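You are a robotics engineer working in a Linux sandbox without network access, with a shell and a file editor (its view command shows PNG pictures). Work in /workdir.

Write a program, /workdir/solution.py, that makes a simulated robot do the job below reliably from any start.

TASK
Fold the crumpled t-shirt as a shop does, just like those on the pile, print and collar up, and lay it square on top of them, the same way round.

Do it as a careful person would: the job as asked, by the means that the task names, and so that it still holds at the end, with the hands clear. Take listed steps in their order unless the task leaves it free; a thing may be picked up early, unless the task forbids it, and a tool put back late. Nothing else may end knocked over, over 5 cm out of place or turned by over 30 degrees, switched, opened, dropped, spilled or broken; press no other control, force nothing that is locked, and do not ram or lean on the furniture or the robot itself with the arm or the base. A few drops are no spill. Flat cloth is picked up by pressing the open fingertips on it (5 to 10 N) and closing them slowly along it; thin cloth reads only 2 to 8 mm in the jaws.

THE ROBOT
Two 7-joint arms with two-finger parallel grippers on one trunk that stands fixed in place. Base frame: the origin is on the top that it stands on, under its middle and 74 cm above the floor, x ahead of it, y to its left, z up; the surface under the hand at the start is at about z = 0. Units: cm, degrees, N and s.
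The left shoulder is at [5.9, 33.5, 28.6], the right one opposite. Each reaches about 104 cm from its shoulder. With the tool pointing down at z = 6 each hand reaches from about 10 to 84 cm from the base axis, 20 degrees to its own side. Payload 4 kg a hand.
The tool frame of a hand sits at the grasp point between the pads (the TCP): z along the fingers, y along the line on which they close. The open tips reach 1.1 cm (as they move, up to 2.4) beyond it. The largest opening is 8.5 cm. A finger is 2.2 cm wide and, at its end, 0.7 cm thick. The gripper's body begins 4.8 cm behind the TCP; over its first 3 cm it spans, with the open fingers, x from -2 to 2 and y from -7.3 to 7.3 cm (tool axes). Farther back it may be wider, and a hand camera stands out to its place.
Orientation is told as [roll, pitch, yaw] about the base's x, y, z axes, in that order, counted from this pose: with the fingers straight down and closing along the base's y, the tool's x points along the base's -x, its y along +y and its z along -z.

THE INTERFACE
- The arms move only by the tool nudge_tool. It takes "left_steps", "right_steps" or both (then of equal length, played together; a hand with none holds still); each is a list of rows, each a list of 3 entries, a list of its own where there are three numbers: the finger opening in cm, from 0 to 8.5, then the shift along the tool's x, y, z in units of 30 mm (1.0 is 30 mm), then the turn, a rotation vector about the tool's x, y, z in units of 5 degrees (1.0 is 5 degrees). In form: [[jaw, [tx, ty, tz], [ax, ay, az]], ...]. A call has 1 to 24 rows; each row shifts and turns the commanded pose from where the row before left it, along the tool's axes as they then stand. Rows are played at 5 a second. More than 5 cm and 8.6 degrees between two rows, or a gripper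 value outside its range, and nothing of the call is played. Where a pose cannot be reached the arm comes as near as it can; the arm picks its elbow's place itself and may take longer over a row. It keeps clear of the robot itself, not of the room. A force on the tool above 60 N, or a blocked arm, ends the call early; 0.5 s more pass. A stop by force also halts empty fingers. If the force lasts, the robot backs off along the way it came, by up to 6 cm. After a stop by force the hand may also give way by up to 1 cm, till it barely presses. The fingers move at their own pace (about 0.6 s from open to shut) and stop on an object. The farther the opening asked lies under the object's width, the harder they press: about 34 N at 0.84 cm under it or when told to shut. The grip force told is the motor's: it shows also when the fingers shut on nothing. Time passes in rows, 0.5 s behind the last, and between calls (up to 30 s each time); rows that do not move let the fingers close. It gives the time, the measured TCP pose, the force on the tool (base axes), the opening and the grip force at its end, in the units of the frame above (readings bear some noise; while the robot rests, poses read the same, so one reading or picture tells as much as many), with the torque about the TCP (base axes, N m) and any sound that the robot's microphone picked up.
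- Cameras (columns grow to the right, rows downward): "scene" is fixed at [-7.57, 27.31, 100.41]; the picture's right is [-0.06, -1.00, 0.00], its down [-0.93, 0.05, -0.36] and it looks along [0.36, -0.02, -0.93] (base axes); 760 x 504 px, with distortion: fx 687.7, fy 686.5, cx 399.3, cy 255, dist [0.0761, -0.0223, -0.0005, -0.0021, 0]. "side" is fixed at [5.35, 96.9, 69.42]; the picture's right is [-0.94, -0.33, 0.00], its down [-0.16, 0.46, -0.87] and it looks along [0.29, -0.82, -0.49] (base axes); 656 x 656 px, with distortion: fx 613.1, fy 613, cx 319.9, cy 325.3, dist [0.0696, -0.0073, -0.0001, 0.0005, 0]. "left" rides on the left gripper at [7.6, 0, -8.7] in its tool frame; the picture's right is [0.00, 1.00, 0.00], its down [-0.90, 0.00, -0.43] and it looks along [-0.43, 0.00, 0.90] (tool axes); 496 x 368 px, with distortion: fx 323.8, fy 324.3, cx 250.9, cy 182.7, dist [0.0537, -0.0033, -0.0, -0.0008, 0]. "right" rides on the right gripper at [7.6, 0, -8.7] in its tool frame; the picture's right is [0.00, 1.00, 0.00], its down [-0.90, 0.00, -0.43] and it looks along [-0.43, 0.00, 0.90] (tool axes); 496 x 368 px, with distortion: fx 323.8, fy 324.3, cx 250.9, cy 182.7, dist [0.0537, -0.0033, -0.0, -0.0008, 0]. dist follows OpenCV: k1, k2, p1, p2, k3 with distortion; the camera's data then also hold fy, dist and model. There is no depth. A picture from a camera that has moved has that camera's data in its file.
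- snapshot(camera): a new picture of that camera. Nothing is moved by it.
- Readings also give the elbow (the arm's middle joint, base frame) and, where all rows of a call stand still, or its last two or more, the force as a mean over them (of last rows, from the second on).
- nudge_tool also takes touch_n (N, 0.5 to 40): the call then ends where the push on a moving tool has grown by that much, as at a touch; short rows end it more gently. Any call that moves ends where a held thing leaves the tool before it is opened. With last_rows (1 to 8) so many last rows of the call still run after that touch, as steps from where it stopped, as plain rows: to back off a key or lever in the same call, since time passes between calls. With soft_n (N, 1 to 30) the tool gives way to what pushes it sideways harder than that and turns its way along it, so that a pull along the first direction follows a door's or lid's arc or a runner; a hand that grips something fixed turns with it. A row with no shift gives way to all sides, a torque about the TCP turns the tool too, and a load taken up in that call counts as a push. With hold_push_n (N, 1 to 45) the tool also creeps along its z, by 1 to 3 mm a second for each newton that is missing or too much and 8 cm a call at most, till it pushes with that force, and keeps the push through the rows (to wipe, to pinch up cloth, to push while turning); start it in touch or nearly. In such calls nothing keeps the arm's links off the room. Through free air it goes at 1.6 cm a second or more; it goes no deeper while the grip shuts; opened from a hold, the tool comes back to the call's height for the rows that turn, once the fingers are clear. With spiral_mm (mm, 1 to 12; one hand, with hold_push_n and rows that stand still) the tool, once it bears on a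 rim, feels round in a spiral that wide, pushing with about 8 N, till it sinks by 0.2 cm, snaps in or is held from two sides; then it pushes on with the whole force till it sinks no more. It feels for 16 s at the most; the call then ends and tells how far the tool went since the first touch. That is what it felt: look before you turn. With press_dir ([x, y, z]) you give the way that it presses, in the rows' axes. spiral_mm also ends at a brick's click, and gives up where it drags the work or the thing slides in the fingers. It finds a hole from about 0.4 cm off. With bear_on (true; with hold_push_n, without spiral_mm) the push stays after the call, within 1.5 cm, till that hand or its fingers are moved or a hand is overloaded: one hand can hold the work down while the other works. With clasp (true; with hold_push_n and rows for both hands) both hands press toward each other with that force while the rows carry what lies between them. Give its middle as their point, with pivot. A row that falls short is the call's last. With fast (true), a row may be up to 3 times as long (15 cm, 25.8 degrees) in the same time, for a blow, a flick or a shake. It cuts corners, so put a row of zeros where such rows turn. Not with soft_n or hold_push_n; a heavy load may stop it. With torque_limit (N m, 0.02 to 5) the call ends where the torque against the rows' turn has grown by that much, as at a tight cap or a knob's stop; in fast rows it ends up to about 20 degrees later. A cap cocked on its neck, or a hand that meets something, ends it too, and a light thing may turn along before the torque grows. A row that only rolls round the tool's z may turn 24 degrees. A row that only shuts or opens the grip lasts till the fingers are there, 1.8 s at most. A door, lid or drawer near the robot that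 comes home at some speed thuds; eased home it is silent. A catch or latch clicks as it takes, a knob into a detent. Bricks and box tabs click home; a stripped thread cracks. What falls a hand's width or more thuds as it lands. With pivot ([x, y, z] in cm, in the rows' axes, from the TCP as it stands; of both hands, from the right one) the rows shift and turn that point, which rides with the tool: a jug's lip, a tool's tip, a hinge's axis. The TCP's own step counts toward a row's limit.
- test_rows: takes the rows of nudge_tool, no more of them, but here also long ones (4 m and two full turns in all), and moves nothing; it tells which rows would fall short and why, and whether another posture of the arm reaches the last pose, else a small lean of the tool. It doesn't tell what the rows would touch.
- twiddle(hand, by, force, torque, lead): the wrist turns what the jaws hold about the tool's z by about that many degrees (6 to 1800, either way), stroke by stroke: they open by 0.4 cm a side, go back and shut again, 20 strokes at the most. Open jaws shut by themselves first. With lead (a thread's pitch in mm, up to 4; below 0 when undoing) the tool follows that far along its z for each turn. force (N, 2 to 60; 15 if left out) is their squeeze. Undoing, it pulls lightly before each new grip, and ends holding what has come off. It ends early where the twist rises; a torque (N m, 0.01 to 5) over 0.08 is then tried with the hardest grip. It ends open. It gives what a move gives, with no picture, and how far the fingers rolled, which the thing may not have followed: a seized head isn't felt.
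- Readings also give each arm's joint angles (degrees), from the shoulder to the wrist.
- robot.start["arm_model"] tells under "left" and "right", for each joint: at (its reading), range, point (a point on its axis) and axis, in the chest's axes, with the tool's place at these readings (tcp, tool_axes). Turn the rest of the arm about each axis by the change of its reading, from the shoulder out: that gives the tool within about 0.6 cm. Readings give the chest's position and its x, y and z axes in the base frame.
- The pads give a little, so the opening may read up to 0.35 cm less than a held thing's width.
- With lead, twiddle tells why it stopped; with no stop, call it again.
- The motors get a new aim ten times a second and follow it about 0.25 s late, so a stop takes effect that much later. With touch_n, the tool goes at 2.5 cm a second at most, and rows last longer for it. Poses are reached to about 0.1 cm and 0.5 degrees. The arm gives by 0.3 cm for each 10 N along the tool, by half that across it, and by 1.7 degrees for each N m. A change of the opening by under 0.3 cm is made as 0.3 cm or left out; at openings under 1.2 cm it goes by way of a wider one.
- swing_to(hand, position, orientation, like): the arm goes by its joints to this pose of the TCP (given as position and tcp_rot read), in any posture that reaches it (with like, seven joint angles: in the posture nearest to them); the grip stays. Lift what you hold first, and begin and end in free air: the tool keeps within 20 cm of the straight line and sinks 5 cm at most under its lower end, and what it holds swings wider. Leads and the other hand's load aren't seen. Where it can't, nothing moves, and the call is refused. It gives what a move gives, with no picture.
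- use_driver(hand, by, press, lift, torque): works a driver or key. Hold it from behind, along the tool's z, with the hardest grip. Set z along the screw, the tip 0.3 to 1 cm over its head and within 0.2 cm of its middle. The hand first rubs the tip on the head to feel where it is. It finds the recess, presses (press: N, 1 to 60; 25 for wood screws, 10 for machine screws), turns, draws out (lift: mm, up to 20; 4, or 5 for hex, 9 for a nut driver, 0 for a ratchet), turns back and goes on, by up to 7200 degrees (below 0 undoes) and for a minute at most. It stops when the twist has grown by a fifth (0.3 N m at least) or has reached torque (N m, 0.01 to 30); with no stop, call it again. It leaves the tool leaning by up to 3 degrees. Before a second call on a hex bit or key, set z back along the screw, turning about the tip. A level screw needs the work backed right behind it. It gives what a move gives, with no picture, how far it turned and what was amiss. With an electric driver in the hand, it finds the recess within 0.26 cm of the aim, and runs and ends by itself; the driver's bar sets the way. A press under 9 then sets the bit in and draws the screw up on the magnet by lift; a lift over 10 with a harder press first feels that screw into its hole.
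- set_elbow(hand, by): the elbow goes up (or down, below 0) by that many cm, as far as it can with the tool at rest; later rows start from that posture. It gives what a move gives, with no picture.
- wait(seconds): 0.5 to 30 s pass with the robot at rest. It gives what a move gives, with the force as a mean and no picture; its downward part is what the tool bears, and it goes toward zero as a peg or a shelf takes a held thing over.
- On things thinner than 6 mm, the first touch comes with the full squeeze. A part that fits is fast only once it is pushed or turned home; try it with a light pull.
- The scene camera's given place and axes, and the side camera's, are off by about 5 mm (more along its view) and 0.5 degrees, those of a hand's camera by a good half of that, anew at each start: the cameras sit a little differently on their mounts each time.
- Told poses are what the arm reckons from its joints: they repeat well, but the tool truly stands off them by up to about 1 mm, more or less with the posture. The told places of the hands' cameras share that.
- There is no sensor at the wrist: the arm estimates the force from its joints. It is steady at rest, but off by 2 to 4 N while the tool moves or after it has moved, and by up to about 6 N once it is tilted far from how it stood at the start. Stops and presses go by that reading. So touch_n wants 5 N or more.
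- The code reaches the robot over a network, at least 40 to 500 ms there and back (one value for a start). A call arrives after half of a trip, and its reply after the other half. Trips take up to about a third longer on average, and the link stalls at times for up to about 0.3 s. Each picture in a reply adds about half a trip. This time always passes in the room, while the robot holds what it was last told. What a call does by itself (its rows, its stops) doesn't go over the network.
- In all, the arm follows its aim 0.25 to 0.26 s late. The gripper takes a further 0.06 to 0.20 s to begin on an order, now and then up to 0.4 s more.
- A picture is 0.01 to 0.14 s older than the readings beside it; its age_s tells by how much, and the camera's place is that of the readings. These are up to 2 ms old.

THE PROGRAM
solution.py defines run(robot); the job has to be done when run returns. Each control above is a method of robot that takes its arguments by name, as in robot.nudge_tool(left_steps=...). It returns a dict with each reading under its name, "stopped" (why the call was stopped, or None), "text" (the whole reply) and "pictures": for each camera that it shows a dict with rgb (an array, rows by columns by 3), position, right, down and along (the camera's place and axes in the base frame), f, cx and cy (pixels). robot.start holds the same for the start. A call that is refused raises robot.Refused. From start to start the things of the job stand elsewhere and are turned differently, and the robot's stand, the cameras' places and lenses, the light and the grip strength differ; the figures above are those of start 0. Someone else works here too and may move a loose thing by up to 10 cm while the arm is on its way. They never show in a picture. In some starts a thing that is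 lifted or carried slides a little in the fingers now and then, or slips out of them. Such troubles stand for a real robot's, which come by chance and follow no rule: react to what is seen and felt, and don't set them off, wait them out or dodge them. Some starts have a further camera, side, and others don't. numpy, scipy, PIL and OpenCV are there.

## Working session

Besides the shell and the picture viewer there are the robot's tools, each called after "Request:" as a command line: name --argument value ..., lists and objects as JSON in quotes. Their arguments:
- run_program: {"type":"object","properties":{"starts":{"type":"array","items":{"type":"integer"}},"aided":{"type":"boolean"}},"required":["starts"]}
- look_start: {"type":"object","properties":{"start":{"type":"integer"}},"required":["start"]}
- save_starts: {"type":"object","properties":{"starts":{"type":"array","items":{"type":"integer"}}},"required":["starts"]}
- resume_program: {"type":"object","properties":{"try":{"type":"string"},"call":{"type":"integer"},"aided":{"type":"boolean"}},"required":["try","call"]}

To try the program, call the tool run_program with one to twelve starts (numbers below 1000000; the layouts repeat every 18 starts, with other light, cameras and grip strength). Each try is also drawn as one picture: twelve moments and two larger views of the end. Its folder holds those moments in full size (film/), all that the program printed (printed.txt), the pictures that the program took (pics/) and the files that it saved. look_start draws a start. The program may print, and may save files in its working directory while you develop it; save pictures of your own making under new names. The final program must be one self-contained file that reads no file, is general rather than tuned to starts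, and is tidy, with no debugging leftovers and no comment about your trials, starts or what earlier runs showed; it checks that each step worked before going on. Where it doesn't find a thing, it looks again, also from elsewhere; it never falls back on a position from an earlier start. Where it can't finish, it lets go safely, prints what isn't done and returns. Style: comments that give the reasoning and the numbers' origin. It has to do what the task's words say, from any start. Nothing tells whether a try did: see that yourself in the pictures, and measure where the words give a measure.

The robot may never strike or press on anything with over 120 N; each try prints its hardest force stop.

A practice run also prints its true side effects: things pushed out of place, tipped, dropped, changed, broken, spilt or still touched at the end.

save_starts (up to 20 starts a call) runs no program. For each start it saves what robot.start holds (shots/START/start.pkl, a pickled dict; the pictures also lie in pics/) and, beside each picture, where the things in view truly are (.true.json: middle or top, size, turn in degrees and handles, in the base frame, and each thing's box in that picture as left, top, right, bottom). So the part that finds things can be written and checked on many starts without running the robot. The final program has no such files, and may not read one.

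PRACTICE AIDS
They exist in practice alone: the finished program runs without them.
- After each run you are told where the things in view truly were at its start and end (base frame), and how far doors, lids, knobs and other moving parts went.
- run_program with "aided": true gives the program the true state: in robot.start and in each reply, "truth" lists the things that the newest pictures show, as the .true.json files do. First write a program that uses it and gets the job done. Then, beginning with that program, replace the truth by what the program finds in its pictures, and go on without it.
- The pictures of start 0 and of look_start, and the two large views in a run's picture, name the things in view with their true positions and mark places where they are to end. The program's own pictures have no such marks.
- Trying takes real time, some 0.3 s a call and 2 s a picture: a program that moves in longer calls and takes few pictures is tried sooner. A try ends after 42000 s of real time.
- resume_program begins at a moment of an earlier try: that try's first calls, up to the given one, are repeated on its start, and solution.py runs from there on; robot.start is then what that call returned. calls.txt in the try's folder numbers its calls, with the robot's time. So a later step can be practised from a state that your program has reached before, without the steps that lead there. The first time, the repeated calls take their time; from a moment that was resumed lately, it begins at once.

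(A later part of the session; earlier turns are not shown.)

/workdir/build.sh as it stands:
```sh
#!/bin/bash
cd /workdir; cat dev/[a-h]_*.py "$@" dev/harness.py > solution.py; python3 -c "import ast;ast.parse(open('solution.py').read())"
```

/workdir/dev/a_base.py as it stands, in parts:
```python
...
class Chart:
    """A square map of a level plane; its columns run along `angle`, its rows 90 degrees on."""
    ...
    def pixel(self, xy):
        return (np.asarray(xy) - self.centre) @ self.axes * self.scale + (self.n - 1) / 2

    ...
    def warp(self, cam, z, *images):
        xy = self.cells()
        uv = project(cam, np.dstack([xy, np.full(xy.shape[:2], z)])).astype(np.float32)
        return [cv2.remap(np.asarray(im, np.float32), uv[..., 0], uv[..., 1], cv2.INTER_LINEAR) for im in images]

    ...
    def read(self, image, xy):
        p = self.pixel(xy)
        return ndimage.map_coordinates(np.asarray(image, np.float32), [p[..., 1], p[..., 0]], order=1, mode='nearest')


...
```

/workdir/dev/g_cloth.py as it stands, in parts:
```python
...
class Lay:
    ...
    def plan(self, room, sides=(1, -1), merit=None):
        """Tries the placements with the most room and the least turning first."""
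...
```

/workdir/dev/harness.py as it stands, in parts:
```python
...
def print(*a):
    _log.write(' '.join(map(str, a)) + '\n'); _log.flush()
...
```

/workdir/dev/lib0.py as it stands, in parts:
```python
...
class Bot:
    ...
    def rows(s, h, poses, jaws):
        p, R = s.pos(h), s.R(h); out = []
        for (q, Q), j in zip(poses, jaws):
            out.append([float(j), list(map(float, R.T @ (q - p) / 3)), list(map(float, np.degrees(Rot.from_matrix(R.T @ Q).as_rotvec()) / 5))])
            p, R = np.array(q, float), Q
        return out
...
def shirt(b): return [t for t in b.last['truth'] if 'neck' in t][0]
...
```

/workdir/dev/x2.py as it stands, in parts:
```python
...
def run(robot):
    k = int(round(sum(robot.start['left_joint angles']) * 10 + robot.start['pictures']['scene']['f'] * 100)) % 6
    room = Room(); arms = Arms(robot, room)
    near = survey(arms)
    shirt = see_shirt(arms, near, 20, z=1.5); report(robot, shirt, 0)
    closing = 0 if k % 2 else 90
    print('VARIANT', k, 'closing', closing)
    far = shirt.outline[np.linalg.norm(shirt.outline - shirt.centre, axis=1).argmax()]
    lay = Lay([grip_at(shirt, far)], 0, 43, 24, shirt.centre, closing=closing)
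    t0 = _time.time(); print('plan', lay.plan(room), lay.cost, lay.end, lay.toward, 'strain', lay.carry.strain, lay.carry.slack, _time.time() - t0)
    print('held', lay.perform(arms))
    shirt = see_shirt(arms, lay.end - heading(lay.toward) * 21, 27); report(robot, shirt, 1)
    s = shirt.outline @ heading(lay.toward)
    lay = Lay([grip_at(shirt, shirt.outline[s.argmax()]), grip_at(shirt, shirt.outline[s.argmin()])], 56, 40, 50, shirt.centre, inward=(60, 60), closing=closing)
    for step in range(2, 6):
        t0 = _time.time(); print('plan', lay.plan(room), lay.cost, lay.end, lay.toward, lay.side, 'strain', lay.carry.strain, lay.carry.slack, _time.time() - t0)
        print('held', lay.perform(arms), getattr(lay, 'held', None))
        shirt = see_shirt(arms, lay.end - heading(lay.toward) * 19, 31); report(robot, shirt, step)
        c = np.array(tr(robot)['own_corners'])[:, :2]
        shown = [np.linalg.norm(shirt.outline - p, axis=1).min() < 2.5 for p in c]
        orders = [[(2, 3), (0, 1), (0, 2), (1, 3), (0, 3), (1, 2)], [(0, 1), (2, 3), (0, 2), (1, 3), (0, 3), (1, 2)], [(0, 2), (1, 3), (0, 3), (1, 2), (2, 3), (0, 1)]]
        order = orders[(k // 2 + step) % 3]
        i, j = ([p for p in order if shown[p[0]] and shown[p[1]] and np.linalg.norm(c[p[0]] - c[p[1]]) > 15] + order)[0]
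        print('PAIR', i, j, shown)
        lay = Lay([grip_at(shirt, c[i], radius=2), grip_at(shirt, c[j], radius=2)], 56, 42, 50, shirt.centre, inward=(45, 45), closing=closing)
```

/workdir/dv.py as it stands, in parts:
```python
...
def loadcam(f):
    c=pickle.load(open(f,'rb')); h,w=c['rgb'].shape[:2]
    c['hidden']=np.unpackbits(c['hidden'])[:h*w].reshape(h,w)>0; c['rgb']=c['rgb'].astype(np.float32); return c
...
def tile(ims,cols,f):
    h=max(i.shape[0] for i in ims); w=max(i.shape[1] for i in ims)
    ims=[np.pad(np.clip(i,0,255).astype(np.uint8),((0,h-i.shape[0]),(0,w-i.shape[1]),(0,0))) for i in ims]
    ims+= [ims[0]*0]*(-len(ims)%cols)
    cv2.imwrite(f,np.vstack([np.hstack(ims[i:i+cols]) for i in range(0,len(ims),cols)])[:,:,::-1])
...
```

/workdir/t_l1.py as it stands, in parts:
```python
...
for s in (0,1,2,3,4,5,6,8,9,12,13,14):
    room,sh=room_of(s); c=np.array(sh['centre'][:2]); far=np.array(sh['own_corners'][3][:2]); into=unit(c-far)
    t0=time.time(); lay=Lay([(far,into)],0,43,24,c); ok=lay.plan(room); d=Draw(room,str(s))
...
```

View /workdir/view/a.png

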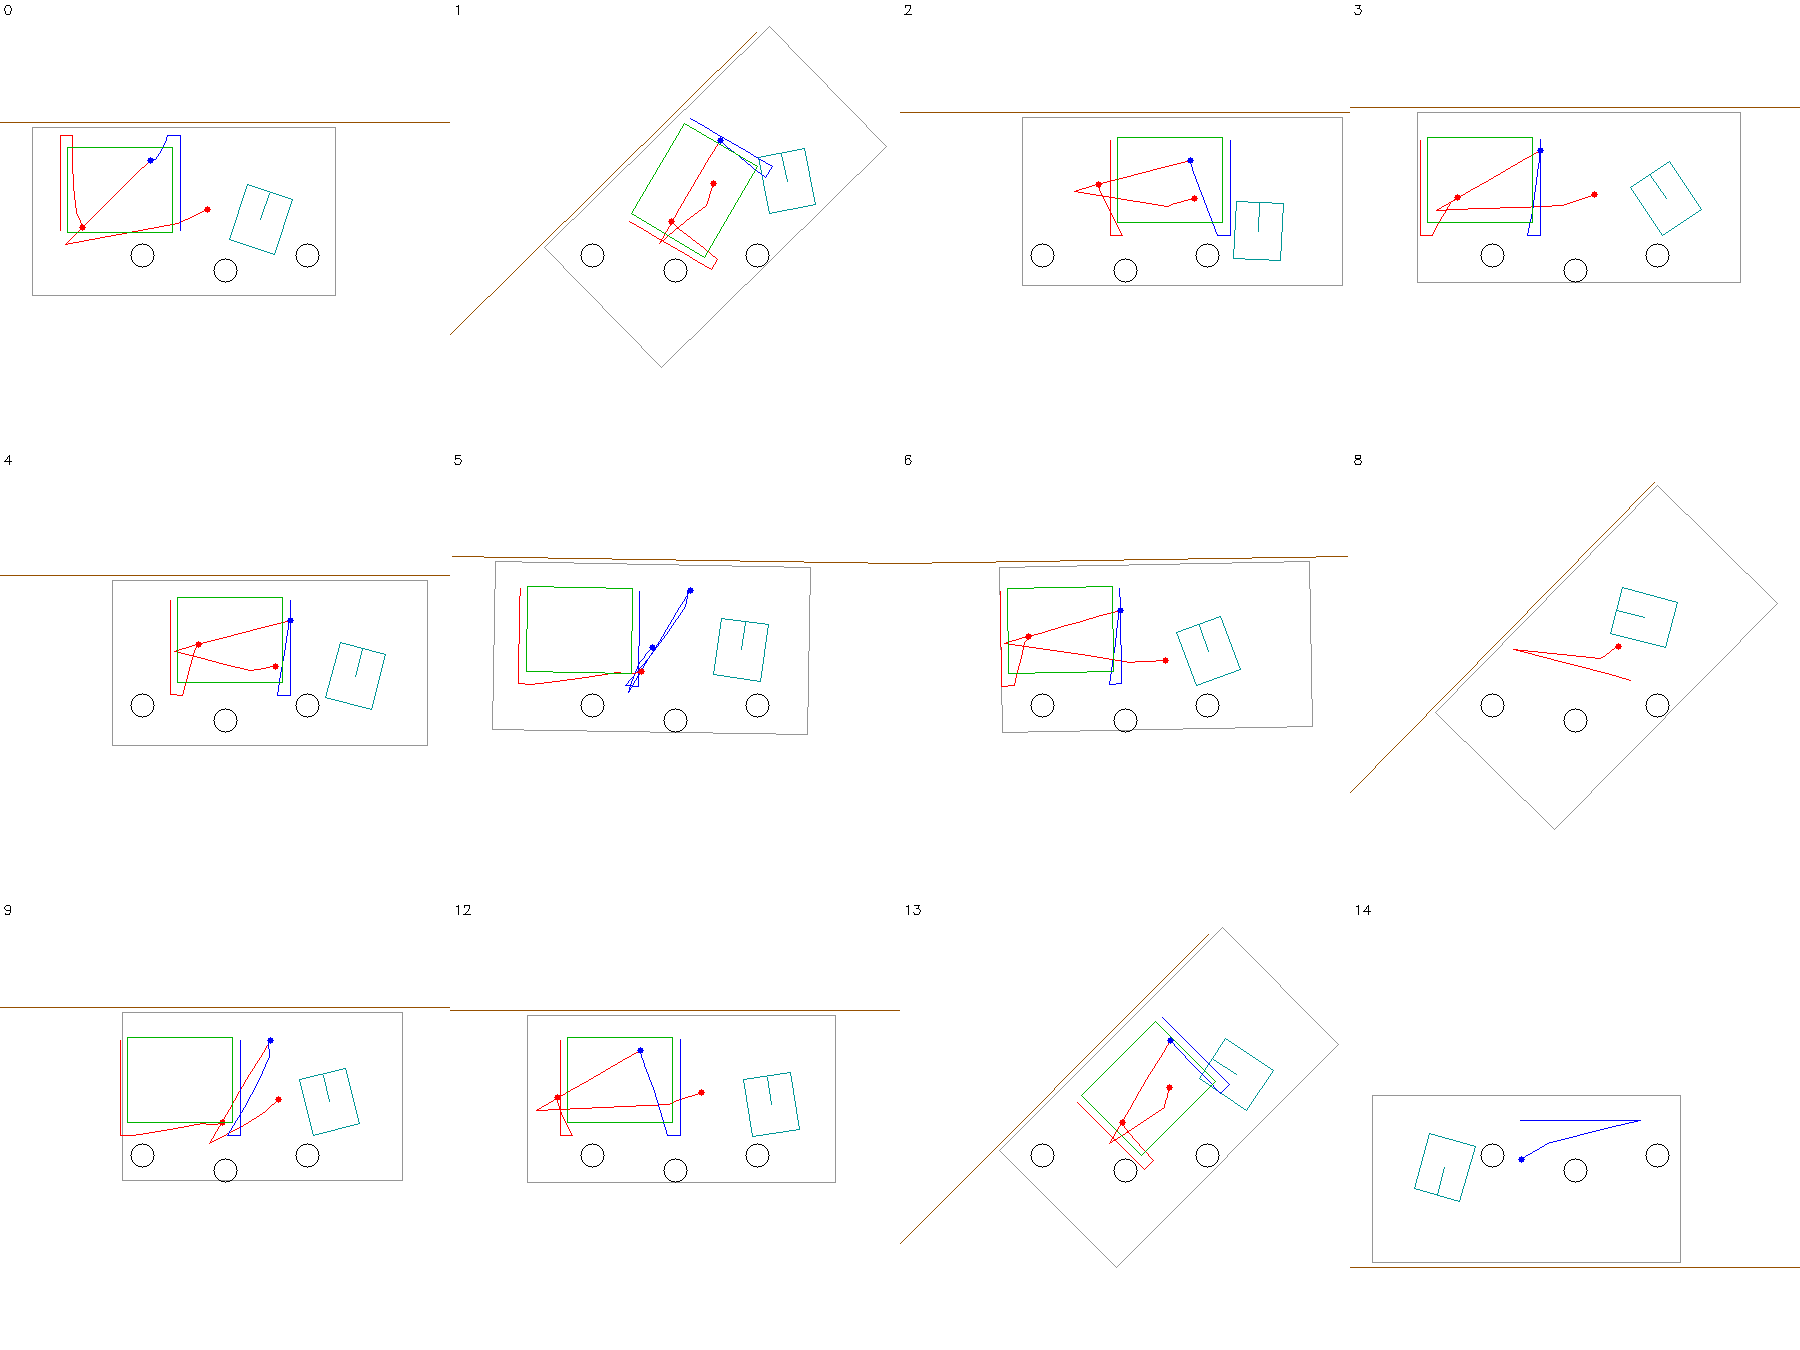

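```bash
cd /workdir && python3 - <<'E'
s=open('dev/x2.py').read()
s=s.replace("56, 40, 50, shirt.centre, inward=(60, 60)","48, 32, 42, shirt.centre, inward=(60, 60)").replace("56, 42, 50, shirt.centre, inward=(45, 45)","{1: 36, 5: 52}.get(i + j, 48), 37, 42, shirt.centre, inward=(45, 45)")
s=s.replace("""        t0 = _time.time(); print('plan', lay.plan(room), lay.cost, lay.end, lay.toward, lay.side,""","""        t0 = _time.time()
        while not lay.plan(room) and lay.depth > 22:
            lay.depth -= 4; lay.span -= 2; print('shrunk', lay.span, lay.depth)
        print('plan', lay.cost, lay.end, lay.toward, lay.side,""").replace("range(2, 6)","range(2, 5)")
open('dev/x2.py','w').write(s)
E
./build.sh dev/x2.py
```

```text
(no output)
```

Request:
run_program --starts '[0,2,3,4,5,6,7,9,12,15,17,30]' --aided true

```text
start 0: the program ran to its end; ended at 244 s after 68 calls; force stops 0; side effects: none; picture: runs/008_start0/film.png
truly, at the start (base frame, cm): teal t-shirt middle [16.8, 13.5, 2.6], its own corners (two of the hem, then the upper outer ends) [[18.7, 13.1, 0.1], [14.5, 18.3, 0.1], [11.8, 21.6, 0.5], [24.4, 7.2, 0.1]], the middle of its top edge [15.2, 24.9, 0.1], 24% lying open; folded teal t-shirt middle [20.2, -14.3, 5.2], turned -108.0 degrees; folded teal t-shirt middle [19.9, -14.6, 3.1], turned -107.0 degrees; folded teal t-shirt middle [20.3, -15.1, 1.0], turned -109.0 degrees
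truly, at the end (base frame, cm): teal t-shirt middle [30.7, 20.1, 0.5], its own corners (two of the hem, then the upper outer ends) [[49.5, 37.1, 1.1], [20.1, 44.3, 0.2], [6.2, 16.3, 1.8], [45.5, 8.1, 0.1]], the middle of its top edge [26.1, 1.0, 0.2], 90% lying open; folded teal t-shirt middle [20.2, -14.3, 5.2], turned -108.0 degrees; folded teal t-shirt middle [19.9, -14.6, 3.1], turned -107.0 degrees

start 2: the program ran to its end; ended at 208 s after 59 calls; force stops 0; side effects: none; picture: runs/008_start2/film.png
truly, at the start (base frame, cm): teal t-shirt middle [21.7, -20.6, 2.6], its own corners (two of the hem, then the upper outer ends) [[23.5, -21.2, 0.1], [19.8, -15.6, 0.1], [17.5, -12.1, 0.5], [28.6, -27.6, 0.1]], the middle of its top edge [21.1, -9.1, 0.1], 24% lying open; folded teal t-shirt middle [15.6, -53.4, 5.2], turned -93.0 degrees; folded teal t-shirt middle [15.5, -53.6, 3.1], turned -92.0 degrees; folded teal t-shirt middle [16.0, -54.4, 1.0], turned -94.0 degrees
truly, at the end (base frame, cm): teal t-shirt middle [33.7, -0.4, 1.1], its own corners (two of the hem, then the upper outer ends) [[49.2, -3.5, 0.2], [52.9, 8.8, 2.5], [27.2, 11.5, 0.1], [25.6, -10.2, 0.1]], the middle of its top edge [17.2, -3.5, 1.9], 58% lying open

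start 3: the program ran to its end; ended at 166 s after 52 calls; force stops 0; side effects: club tee on the floor; picture: runs/008_start3/film.png
truly, at the start (base frame, cm): teal t-shirt middle [22.8, -1.2, 2.6], its own corners (two of the hem, then the upper outer ends) [[24.7, -1.6, 0.1], [20.6, 3.6, 0.1], [17.9, 6.9, 0.5], [30.3, -7.6, 0.1]], the middle of its top edge [21.3, 10.2, 0.1], 24% lying open; folded teal t-shirt middle [28.6, -36.4, 5.2], turned -56.0 degrees; folded teal t-shirt middle [28.4, -36.9, 3.1], turned -55.0 degrees; folded teal t-shirt middle [29.2, -37.0, 1.0], turned -57.0 degrees
truly, at the end (base frame, cm): teal t-shirt middle [52.9, 67.6, -71.4], its own corners (two of the hem, then the upper outer ends) [[51.9, 57.7, -72.7], [59.9, 69.7, -73.8], [37.4, 67.9, -73.7], [56.1, 59.9, -73.9]], the middle of its top edge [46.6, 64.5, -73.0], 20% lying open
Traceback (most recent call last):
  File "solution.py", line 1117, in run
    try: _run(_Spy(robot))
         ~~~~^^^^^^^^^^^^^
  File "solution.py", line 1073, in run
    shirt = see_shirt(arms, lay.end - heading(lay.toward) * 19, 31); report(robot, shirt, step)
  File "solution.py", line 885, in see_shirt
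    raise Trouble('the shirt was not found')
<run_path>.Trouble: the shirt was not found

start 4: the program ran to its end; ended at 201 s after 61 calls; force stops 0; side effects: none; picture: runs/008_start4/film.png
truly, at the start (base frame, cm): teal t-shirt middle [16.1, -12.0, 2.6], its own corners (two of the hem, then the upper outer ends) [[17.7, -12.9, 0.1], [15.2, -6.7, 0.1], [13.5, -2.9, 0.5], [21.6, -20.2, 0.1]], the middle of its top edge [17.7, -0.6, 0.1], 24% lying open; folded teal t-shirt middle [17.6, -52.3, 5.2], turned -105.0 degrees; folded teal t-shirt middle [17.4, -52.7, 3.1], turned -104.0 degrees; folded teal t-shirt middle [17.8, -53.2, 1.0], turned -107.0 degrees
truly, at the end (base frame, cm): teal t-shirt middle [23.0, 2.9, 1.0], its own corners (two of the hem, then the upper outer ends) [[12.6, -19.1, 0.2], [33.7, -0.3, 1.4], [9.6, 22.8, 0.5], [39.5, -8.8, 0.2]], the middle of its top edge [31.5, 15.3, 0.2], 56% lying open; folded teal t-shirt middle [17.6, -52.3, 5.2], turned -105.0 degrees; folded teal t-shirt middle [17.4, -52.7, 3.1], turned -104.0 degrees; folded teal t-shirt middle [17.8, -53.2, 1.0], turned -107.0 degrees

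start 5: the program ran to its end; ended at 265 s after 74 calls; force stops 0; side effects: none; picture: runs/008_start5/film.png
truly, at the start (base frame, cm): teal t-shirt middle [22.6, 16.6, 2.6], its own corners (two of the hem, then the upper outer ends) [[24.3, 15.9, 0.1], [21.1, 21.7, 0.1], [19.0, 25.4, 0.5], [29.0, 9.0, 0.1]], the middle of its top edge [22.9, 28.1, 0.1], 24% lying open; folded teal t-shirt middle [28.1, -26.5, 5.2], turned -98.0 degrees; folded teal t-shirt middle [27.9, -27.1, 3.1], turned -97.0 degrees; folded teal t-shirt middle [28.4, -27.9, 1.0], turned -100.0 degrees
truly, at the end (base frame, cm): teal t-shirt middle [23.9, 40.6, 0.8], its own corners (two of the hem, then the upper outer ends) [[17.7, 16.8, 0.2], [32.7, 37.5, 1.6], [11.8, 59.6, 0.7], [41.1, 30.7, 0.3]], the middle of its top edge [33.7, 53.4, 0.7], 57% lying open; folded teal t-shirt middle [28.1, -26.5, 5.2], turned -98.0 degrees; folded teal t-shirt middle [27.9, -27.1, 3.1], turned -97.0 degrees; folded teal t-shirt middle [28.4, -27.9, 1.0], turned -100.0 degrees

start 6: the program ran to its end; ended at 235 s after 62 calls; force stops 0; side effects: none; picture: runs/008_start6/film.png
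truly, at the start (base frame, cm): teal t-shirt middle [20.4, -7.0, 2.6], its own corners (two of the hem, then the upper outer ends) [[21.8, -8.2, 0.1], [20.7, -1.6, 0.1], [20.0, 2.5, 0.5], [23.8, -16.2, 0.1]], the middle of its top edge [24.5, 3.8, 0.1], 24% lying open; folded teal t-shirt middle [27.6, -33.4, 5.2], turned -70.0 degrees; folded teal t-shirt middle [27.5, -33.6, 3.1], turned -69.0 degrees; folded teal t-shirt middle [28.3, -33.7, 1.0], turned -72.0 degrees
truly, at the end (base frame, cm): teal t-shirt middle [41.1, 9.0, 0.6], its own corners (two of the hem, then the upper outer ends) [[36.6, 9.7, 0.2], [43.9, 34.5, 0.2], [18.5, 14.4, 0.8], [55.1, -11.5, 0.1]], the middle of its top edge [32.8, -5.7, 0.2], 68% lying open

start 7: the program ran to its end; ended at 219 s after 65 calls; force stops 0; side effects: none; picture: runs/008_start7/film.png
truly, at the start (base frame, cm): teal t-shirt middle [20.5, 18.7, 2.6], its own corners (two of the hem, then the upper outer ends) [[21.9, 17.4, 0.1], [21.1, 24.0, 0.1], [20.5, 28.2, 0.5], [23.6, 9.4, 0.1]], the middle of its top edge [25.1, 29.3, 0.1], 24% lying open; folded teal t-shirt middle [27.6, -14.1, 5.2], turned -124.0 degrees; folded teal t-shirt middle [27.3, -13.6, 3.1], turned -122.0 degrees; folded teal t-shirt middle [27.5, -14.4, 1.0], turned -125.0 degrees
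truly, at the end (base frame, cm): teal t-shirt middle [50.9, 41.4, 1.0], its own corners (two of the hem, then the upper outer ends) [[59.1, 19.1, 1.3], [49.9, 35.1, 0.8], [56.5, 64.9, 1.0], [34.8, 29.1, 1.2]], the middle of its top edge [40.1, 53.4, 0.2], 57% lying open; folded teal t-shirt middle [27.6, -14.1, 5.2], turned -124.0 degrees; folded teal t-shirt middle [27.3, -13.6, 3.1], turned -122.0 degrees; folded teal t-shirt middle [27.5, -14.4, 1.0], turned -125.0 degrees

start 9: the program ran to its end; ended at 234 s after 62 calls; force stops 0; side effects: none; picture: runs/008_start9/film.png
truly, at the start (base frame, cm): teal t-shirt middle [20.5, -14.9, 2.6], its own corners (two of the hem, then the upper outer ends) [[22.4, -15.3, 0.1], [18.2, -10.1, 0.1], [15.5, -6.8, 0.5], [28.1, -21.2, 0.1]], the middle of its top edge [18.9, -3.5, 0.1], 24% lying open; folded teal t-shirt middle [27.3, -41.9, 5.2], turned -76.0 degrees; folded teal t-shirt middle [27.2, -41.6, 3.1], turned -75.0 degrees; folded teal t-shirt middle [28.0, -41.8, 1.0], turned -78.0 degrees
truly, at the end (base frame, cm): teal t-shirt middle [34.6, -0.9, 0.5], its own corners (two of the hem, then the upper outer ends) [[50.8, -16.3, 2.4], [52.8, 12.9, 2.5], [23.3, 22.6, 0.4], [27.2, -18.9, 0.1]], the middle of its top edge [15.4, -1.2, 0.2], 85% lying open; folded teal t-shirt middle [27.3, -41.9, 5.2], turned -76.0 degrees; folded teal t-shirt middle [27.2, -41.6, 3.1], turned -75.0 degrees; folded teal t-shirt middle [28.0, -41.8, 1.0], turned -78.0 degrees

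start 12: the program ran to its end; ended at 230 s after 62 calls; force stops 0; side effects: none; picture: runs/008_start12/film.png
truly, at the start (base frame, cm): teal t-shirt middle [23.5, -4.0, 2.6], its own corners (two of the hem, then the upper outer ends) [[25.4, -4.4, 0.1], [21.2, 0.8, 0.1], [18.6, 4.1, 0.5], [31.1, -10.4, 0.1]], the middle of its top edge [21.9, 7.4, 0.1], 24% lying open; folded teal t-shirt middle [26.2, -38.7, 5.2], turned -81.0 degrees; folded teal t-shirt middle [26.2, -38.2, 3.1], turned -80.0 degrees; folded teal t-shirt middle [26.9, -38.7, 1.0], turned -83.0 degrees
truly, at the end (base frame, cm): teal t-shirt middle [24.6, 39.7, 0.7], its own corners (two of the hem, then the upper outer ends) [[42.8, 22.2, 0.2], [45.1, 53.0, 0.2], [16.2, 62.7, 0.1], [15.4, 19.1, 0.1]], the middle of its top edge [23.9, 40.2, 0.3], 69% lying open

start 15: the program ran to its end; ended at 204 s after 56 calls; force stops 0; side effects: none; picture: runs/008_start15/film.png
truly, at the start (base frame, cm): teal t-shirt middle [22.7, -21.2, 2.6], its own corners (two of the hem, then the upper outer ends) [[24.6, -21.5, 0.1], [20.1, -16.6, 0.1], [17.2, -13.5, 0.5], [30.7, -27.0, 0.1]], the middle of its top edge [20.3, -10.0, 0.1], 24% lying open; folded teal t-shirt middle [15.6, -59.5, 5.2], turned -108.0 degrees; folded teal t-shirt middle [15.3, -59.7, 3.1], turned -107.0 degrees; folded teal t-shirt middle [15.7, -60.2, 1.0], turned -110.0 degrees
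truly, at the end (base frame, cm): teal t-shirt middle [47.2, -24.5, 0.6], its own corners (two of the hem, then the upper outer ends) [[28.2, -41.3, 0.2], [26.7, -9.8, 0.7], [55.8, 0.5, 0.1], [56.8, -44.4, 0.5]], the middle of its top edge [47.5, -23.5, 0.2], 69% lying open

start 17: the program ran to its end; ended at 148 s after 39 calls; force stops 0; side effects: club tee is still touched; picture: runs/008_start17/film.png
truly, at the start (base frame, cm): teal t-shirt middle [15.7, 9.0, 2.6], its own corners (two of the hem, then the upper outer ends) [[17.4, 8.0, 0.1], [15.0, 14.3, 0.1], [13.5, 18.2, 0.5], [21.0, 0.6, 0.1]], the middle of its top edge [17.6, 20.3, 0.1], 24% lying open; folded teal t-shirt middle [25.5, -15.4, 5.2], turned -65.0 degrees; folded teal t-shirt middle [25.4, -15.9, 3.1], turned -64.0 degrees; folded teal t-shirt middle [26.2, -16.1, 1.0], turned -67.0 degrees
truly, at the end (base frame, cm): teal t-shirt middle [58.8, 37.3, 32.4], its own corners (two of the hem, then the upper outer ends) [[53.6, 25.8, 20.8], [56.1, 45.4, 12.6], [55.6, 58.6, 37.0], [55.3, 22.2, 30.4]], the middle of its top edge [59.7, 40.8, 30.1], 15% lying open
)
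                  ~~~~~~~~~~~^^^^^^
  File "solution.py", line 1019, in perform
    arms.must_play(carry.paths(self.TOP), stride=4)
    ~~~~~~~~~~~~~~^^^^^^^^^^^^^^^^^^^^^^^^^^^^^^^^^
  File "solution.py", line 595, in must_play
    raise Trouble('an arm did not get along its way: %s' % (self.state['stopped'] or 'out of reach'))
<run_path>.Trouble: an arm did not get along its way: out of reach

start 30: the program ran to its end; ended at 214 s after 59 calls; force stops 0; side effects: none; picture: runs/008_start30/film.png
truly, at the start (base frame, cm): teal t-shirt middle [23.5, -4.0, 2.6], its own corners (two of the hem, then the upper outer ends) [[25.4, -4.4, 0.1], [21.2, 0.8, 0.1], [18.6, 4.1, 0.5], [31.1, -10.4, 0.1]], the middle of its top edge [21.9, 7.4, 0.1], 24% lying open; folded teal t-shirt middle [26.2, -38.7, 5.2], turned -81.0 degrees; folded teal t-shirt middle [26.2, -38.2, 3.1], turned -80.0 degrees
truly, at the end (base frame, cm): teal t-shirt middle [42.5, 8.6, 0.6], its own corners (two of the hem, then the upper outer ends) [[57.3, -14.8, 0.2], [44.0, 3.9, 0.2], [47.6, 35.9, 0.3], [26.5, -6.8, 1.4]], the middle of its top edge [29.1, 18.4, 0.2], 68% lying open
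```

```bash
cd /workdir; for s in 0 2 3 4 5 6 7 9 12 15 17 30; do echo "== $s"; grep -E "^(VARIANT|SEE|held|PAIR|shrunk)" runs/008_start$s/log.txt | sed -E 's/\[\[.*\]\] \[[^]]*\] //' | tr '\n' ';' | sed 's/SEE/\n  SEE/g'; echo; tail -1 runs/008_start$s/log.txt | cut -c1-100; done
cat > sheet.py <<'E'
# sheet.py run starts... : top views of every sighting
from dv import *
import sys,re
run=sys.argv[1]; rows=[]
for s in sys.argv[2:]:
    d=f'runs/{run}_start{s}'; last=None; row=[]
    for line in open(d+'/log.txt'):
        m=re.match(r'\s+#(\d+) snapshot',line)
        if m: last=int(m.group(1))
        if line.startswith('SEE'):
            c=loadcam(f'{d}/cam{last:03d}.pkl'); T=[t for t in c['truth'] if 'neck' in t]
            if not T: continue
            t=T[0]; ch=Chart(t['centre'][:2],32,4.5,-90); im=ch.warp(c,.5,c['rgb'])[0][::-1].clip(0,255).astype(np.uint8).copy()
            for k,p in zip('hHsSn',t['own_corners']+[t['neck']]):
                u,v=ch.pixel(p[:2]); cv2.putText(im,k,(int(u)-4,ch.n-int(v)+4),0,.45,(255,0,0),1)
            cv2.putText(im,f"{s}: {line.split()[1]} {t['lies_open']}",(3,14),0,.5,(255,255,0),1); row.append(im)
    rows.append(row)
n=max(map(len,rows)); tile([im for r in rows for im in r+[r[0]*0]*(n-len(r))],n,'view/a.png')
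E
python3 sheet.py 008 0 2 3 4 5 6
```

```text
== 0

  SEE 0 area 329 blue 0 open 0.24 top 7.3 d [6.7, 11.0, 8.2, 4.3, 14.9, 19.1];VARIANT 3 closing 0;held True;
  SEE 1 area 568 blue 0 open 0.39 top 4.8 d [21.5, 16.0, 20.7, 5.7, 41.6, 36.4];held True 42.70188572271373;
  SEE 2 area 934 blue 0 open 0.63 top 3.8 d [28.1, 18.9, 24.1, 32.5, 44.9, 42.0];PAIR 2 3 [np.False_, np.True_, np.True_, np.True_];shrunk 50 33;held True 43.308752997087424;
  SEE 3 area 957 blue 0 open 0.64 top 4.8 d [30.4, 42.7, 29.0, 27.5, 44.0, 35.6];PAIR 0 1 [np.True_, np.True_, np.True_, np.True_];held True 28.297050177973;
  SEE 4 area 1334 blue 42 open 0.9 top 4.0 d [30.3, 48.0, 29.3, 31.3, 44.2, 40.2];PAIR 0 2 [np.True_, np.True_, np.True_, np.True_];
PAIR 0 2 [np.True_, np.True_, np.True_, np.True_]
== 2

  SEE 0 area 329 blue 0 open 0.24 top 7.3 d [6.7, 10.9, 8.2, 4.2, 14.9, 19.1];VARIANT 2 closing 90;held True;
  SEE 1 area 748 blue 0 open 0.51 top 4.5 d [21.8, 24.5, 20.2, 19.1, 41.7, 42.8];held True 47.85569603297154;
  SEE 2 area 842 blue 21 open 0.58 top 4.9 d [23.4, 11.1, 19.5, 24.1, 32.2, 30.5];PAIR 1 2 [np.False_, np.True_, np.True_, np.False_];held True 35.32990277045354;
  SEE 3 area 1111 blue 31 open 0.74 top 4.8 d [19.7, 37.5, 22.3, 31.0, 40.9, 46.1];PAIR 0 1 [np.True_, np.True_, np.True_, np.True_];held True 19.633117874626983;
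  SEE 4 area 875 blue 24 open 0.58 top 4.8 d [13.0, 26.6, 24.5, 26.0, 33.3, 21.8];PAIR 1 3 [np.False_, np.True_, np.True_, np.True_];
PAIR 1 3 [np.False_, np.True_, np.True_, np.True_]
== 3

  SEE 0 area 336 blue 0 open 0.24 top 7.3 d [6.6, 10.9, 8.2, 4.3, 14.8, 19.1];VARIANT 3 closing 0;held True;
  SEE 1 area 676 blue 0 open 0.45 top 4.2 d [18.2, 21.6, 23.0, 9.0, 40.9, 42.2];held True 42.99616880022143;
  SEE 2 area 1021 blue 0 open 0.69 top 2.7 d [31.3, 50.0, 27.8, 31.8, 44.7, 43.5];PAIR 2 3 [np.True_, np.True_, np.True_, np.True_];held False 44.36701589744394;

== 4

  SEE 0 area 328 blue 0 open 0.24 top 7.3 d [6.7, 10.9, 8.3, 4.2, 14.9, 19.1];VARIANT 5 closing 0;held True;
  SEE 1 area 565 blue 0 open 0.38 top 5.8 d [19.6, 19.4, 22.2, 1.5, 41.1, 40.7];held True 39.42476751597055;
  SEE 2 area 895 blue 33 open 0.62 top 3.8 d [25.2, 16.4, 25.9, 33.0, 40.6, 41.1];PAIR 2 3 [np.False_, np.True_, np.True_, np.True_];held True 39.54803656593756;
  SEE 3 area 896 blue 5 open 0.6 top 3.6 d [27.7, 44.9, 25.4, 29.1, 42.6, 42.4];PAIR 0 2 [np.True_, np.True_, np.True_, np.True_];held True 39.450475578442024;
  SEE 4 area 802 blue 0 open 0.56 top 3.6 d [28.3, 42.0, 28.8, 33.4, 10.4, 43.5];PAIR 2 3 [np.True_, np.False_, np.True_, np.True_];
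PAIR 2 3 [np.True_, np.False_, np.True_, np.True_]
== 5

  SEE 0 area 335 blue 0 open 0.24 top 7.3 d [6.6, 10.9, 8.3, 4.3, 15.0, 19.2];VARIANT 5 closing 0;held True;
  SEE 1 area 667 blue 0 open 0.45 top 4.9 d [19.6, 20.1, 23.5, 12.7, 43.1, 40.7];held True 43.27551863993209;
  SEE 2 area 857 blue 18 open 0.58 top 4.7 d [27.9, 13.2, 27.4, 26.2, 44.9, 40.6];PAIR 2 3 [np.False_, np.True_, np.True_, np.True_];held True 40.2674815699333;
  SEE 3 area 979 blue 14 open 0.65 top 3.9 d [30.4, 45.4, 28.1, 29.1, 44.9, 40.1];PAIR 0 2 [np.True_, np.True_, np.True_, np.True_];held True 47.82123336912927;
  SEE 4 area 839 blue 0 open 0.57 top 3.3 d [25.6, 43.2, 27.2, 30.4, 10.9, 41.2];PAIR 2 3 [np.True_, np.False_, np.True_, np.True_];
PAIR 2 3 [np.True_, np.False_, np.True_, np.True_]
== 6

  SEE 0 area 327 blue 0 open 0.24 top 7.3 d [6.7, 10.9, 8.2, 4.2, 14.9, 19.1];VARIANT 5 closing 0;held True;
  SEE 1 area 539 blue 0 open 0.38 top 5.1 d [17.9, 18.3, 23.6, 3.9, 41.2, 41.9];held True 39.27105240023317;
  SEE 2 area 1000 blue 0 open 0.68 top 3.8 d [30.5, 48.7, 24.2, 33.9, 42.4, 41.0];PAIR 0 1 [np.True_, np.True_, np.True_, np.True_];held True 26.556676033460597;
  SEE 3 area 1357 blue 40 open 0.91 top 2.9 d [29.2, 42.2, 29.5, 31.6, 46.3, 35.4];PAIR 1 3 [np.True_, np.True_, np.False_, np.True_];held True 47.743792132318184;
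  SEE 4 area 997 blue 38 open 0.68 top 2.4 d [25.9, 18.7, 28.1, 32.4, 47.3, 44.8];PAIR 2 3 [np.False_, np.True_, np.True_, np.True_];
PAIR 2 3 [np.False_, np.True_, np.True_, np.True_]
== 7

  SEE 0 area 331 blue 0 open 0.24 top 7.3 d [6.6, 10.9, 8.2, 4.3, 14.8, 19.1];VARIANT 5 closing 0;held True;
  SEE 1 area 546 blue 0 open 0.39 top 4.7 d [22.5, 21.7, 20.2, 6.4, 39.7, 40.7];held True 41.244579303413815;
  SEE 2 area 958 blue 0 open 0.65 top 3.4 d [31.6, 43.8, 27.9, 22.6, 42.6, 39.2];PAIR 0 1 [np.True_, np.True_, np.True_, np.True_];held True 25.297100681842668;
  SEE 3 area 943 blue 36 open 0.65 top 3.8 d [25.3, 37.7, 19.4, 23.2, 33.8, 32.7];PAIR 0 2 [np.True_, np.True_, np.True_, np.True_];held True 47.84407741073312;
  SEE 4 area 819 blue 33 open 0.57 top 4.6 d [18.5, 45.9, 26.3, 30.5, 16.3, 41.9];PAIR 2 3 [np.True_, np.False_, np.True_, np.True_];
PAIR 2 3 [np.True_, np.False_, np.True_, np.True_]
== 9

  SEE 0 area 341 blue 0 open 0.24 top 7.3 d [6.7, 11.0, 8.2, 4.3, 14.9, 19.1];VARIANT 2 closing 90;held True;
  SEE 1 area 493 blue 0 open 0.34 top 5.7 d [5.3, 24.3, 17.7, 21.3, 12.8, 13.4];held True 43.63896010313523;
  SEE 2 area 880 blue 0 open 0.6 top 3.3 d [29.5, 50.8, 28.0, 34.7, 15.1, 24.0];PAIR 0 1 [np.True_, np.True_, np.True_, np.False_];held False None;
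  SEE 3 area 874 blue 0 open 0.6 top 3.2 d [30.5, 51.4, 28.6, 34.7, 15.1, 24.1];PAIR 0 1 [np.True_, np.True_, np.True_, np.False_];held True 26.987615774376543;
  SEE 4 area 1267 blue 35 open 0.85 top 3.2 d [29.3, 47.7, 23.9, 31.1, 40.9, 41.7];PAIR 0 2 [np.True_, np.True_, np.True_, np.True_];
PAIR 0 2 [np.True_, np.True_, np.True_, np.True_]
== 12

  SEE 0 area 330 blue 0 open 0.24 top 7.3 d [6.7, 10.9, 8.3, 4.2, 14.9, 19.1];VARIANT 1 closing 0;held True;
  SEE 1 area 560 blue 0 open 0.39 top 4.8 d [19.8, 19.2, 22.9, 4.2, 40.8, 41.3];held True 42.27515430050866;
  SEE 2 area 1063 blue 0 open 0.73 top 3.4 d [31.9, 49.4, 28.3, 31.2, 44.7, 41.9];PAIR 0 2 [np.True_, np.True_, np.True_, np.True_];held True 47.92759110372333;
  SEE 3 area 888 blue 13 open 0.61 top 2.7 d [25.2, 48.6, 25.0, 33.8, 11.8, 45.6];PAIR 2 3 [np.True_, np.False_, np.True_, np.True_];held True 44.24695916052552;
  SEE 4 area 1003 blue 14 open 0.69 top 3.1 d [30.9, 48.5, 27.6, 30.5, 45.1, 43.6];PAIR 0 1 [np.True_, np.True_, np.True_, np.True_];
PAIR 0 1 [np.True_, np.True_, np.True_, np.True_]
== 15

  SEE 0 area 328 blue 0 open 0.24 top 7.3 d [6.7, 10.9, 8.2, 4.3, 14.8, 19.1];VARIANT 2 closing 90;held True;
  SEE 1 area 635 blue 0 open 0.44 top 4.6 d [19.1, 18.9, 23.8, 12.9, 42.4, 41.8];held True 44.96919053681226;
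  SEE 2 area 1022 blue 0 open 0.7 top 3.2 d [31.6, 48.6, 26.9, 30.5, 45.0, 43.3];PAIR 2 3 [np.True_, np.True_, np.True_, np.True_];held True 41.69017464816897;
  SEE 3 area 1022 blue 0 open 0.71 top 3.7 d [31.6, 49.3, 28.0, 30.5, 46.0, 44.8];PAIR 0 1 [np.True_, np.True_, np.True_, np.True_];held False None;
  SEE 4 area 1025 blue 0 open 0.69 top 3.5 d [31.5, 50.1, 28.8, 30.9, 45.9, 44.9];PAIR 0 2 [np.True_, np.True_, np.True_, np.True_];
PAIR 0 2 [np.True_, np.True_, np.True_, np.True_]
== 17

  SEE 0 area 324 blue 0 open 0.24 top 7.3 d [6.7, 10.9, 8.2, 4.2, 15.0, 19.1];VARIANT 4 closing 90;held True;
  SEE 1 area 565 blue 0 open 0.39 top 3.9 d [20.4, 19.9, 20.1, 2.2, 40.4, 40.0];held False 44.94611201717431;
  SEE 2 area 524 blue 0 open 0.35 top 6.6 d [14.1, 38.3, 3.0, 33.3, 13.8, 35.5];PAIR 2 3 [np.True_, np.False_, np.True_, np.True_];

== 30

  SEE 0 area 332 blue 0 open 0.24 top 7.3 d [6.7, 10.9, 8.3, 4.2, 14.9, 19.1];VARIANT 4 closing 90;held True;
  SEE 1 area 535 blue 0 open 0.37 top 4.1 d [8.9, 31.8, 21.6, 23.0, 13.4, 10.9];held True 45.42868684615617;
  SEE 2 area 856 blue 0 open 0.58 top 2.3 d [30.1, 48.8, 30.4, 30.2, 14.1, 19.4];PAIR 0 1 [np.True_, np.True_, np.True_, np.False_];held True 25.976791226501717;
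  SEE 3 area 1112 blue 38 open 0.75 top 3.0 d [28.9, 41.9, 28.2, 19.5, 34.0, 31.6];PAIR 0 2 [np.True_, np.True_, np.True_, np.True_];held True 47.83183846628026;
  SEE 4 area 1016 blue 38 open 0.68 top 2.4 d [22.9, 51.6, 31.8, 32.2, 20.5, 47.6];PAIR 2 3 [np.True_, np.False_, np.True_, np.True_];
PAIR 2 3 [np.True_, np.False_, np.True_, np.True_]
```

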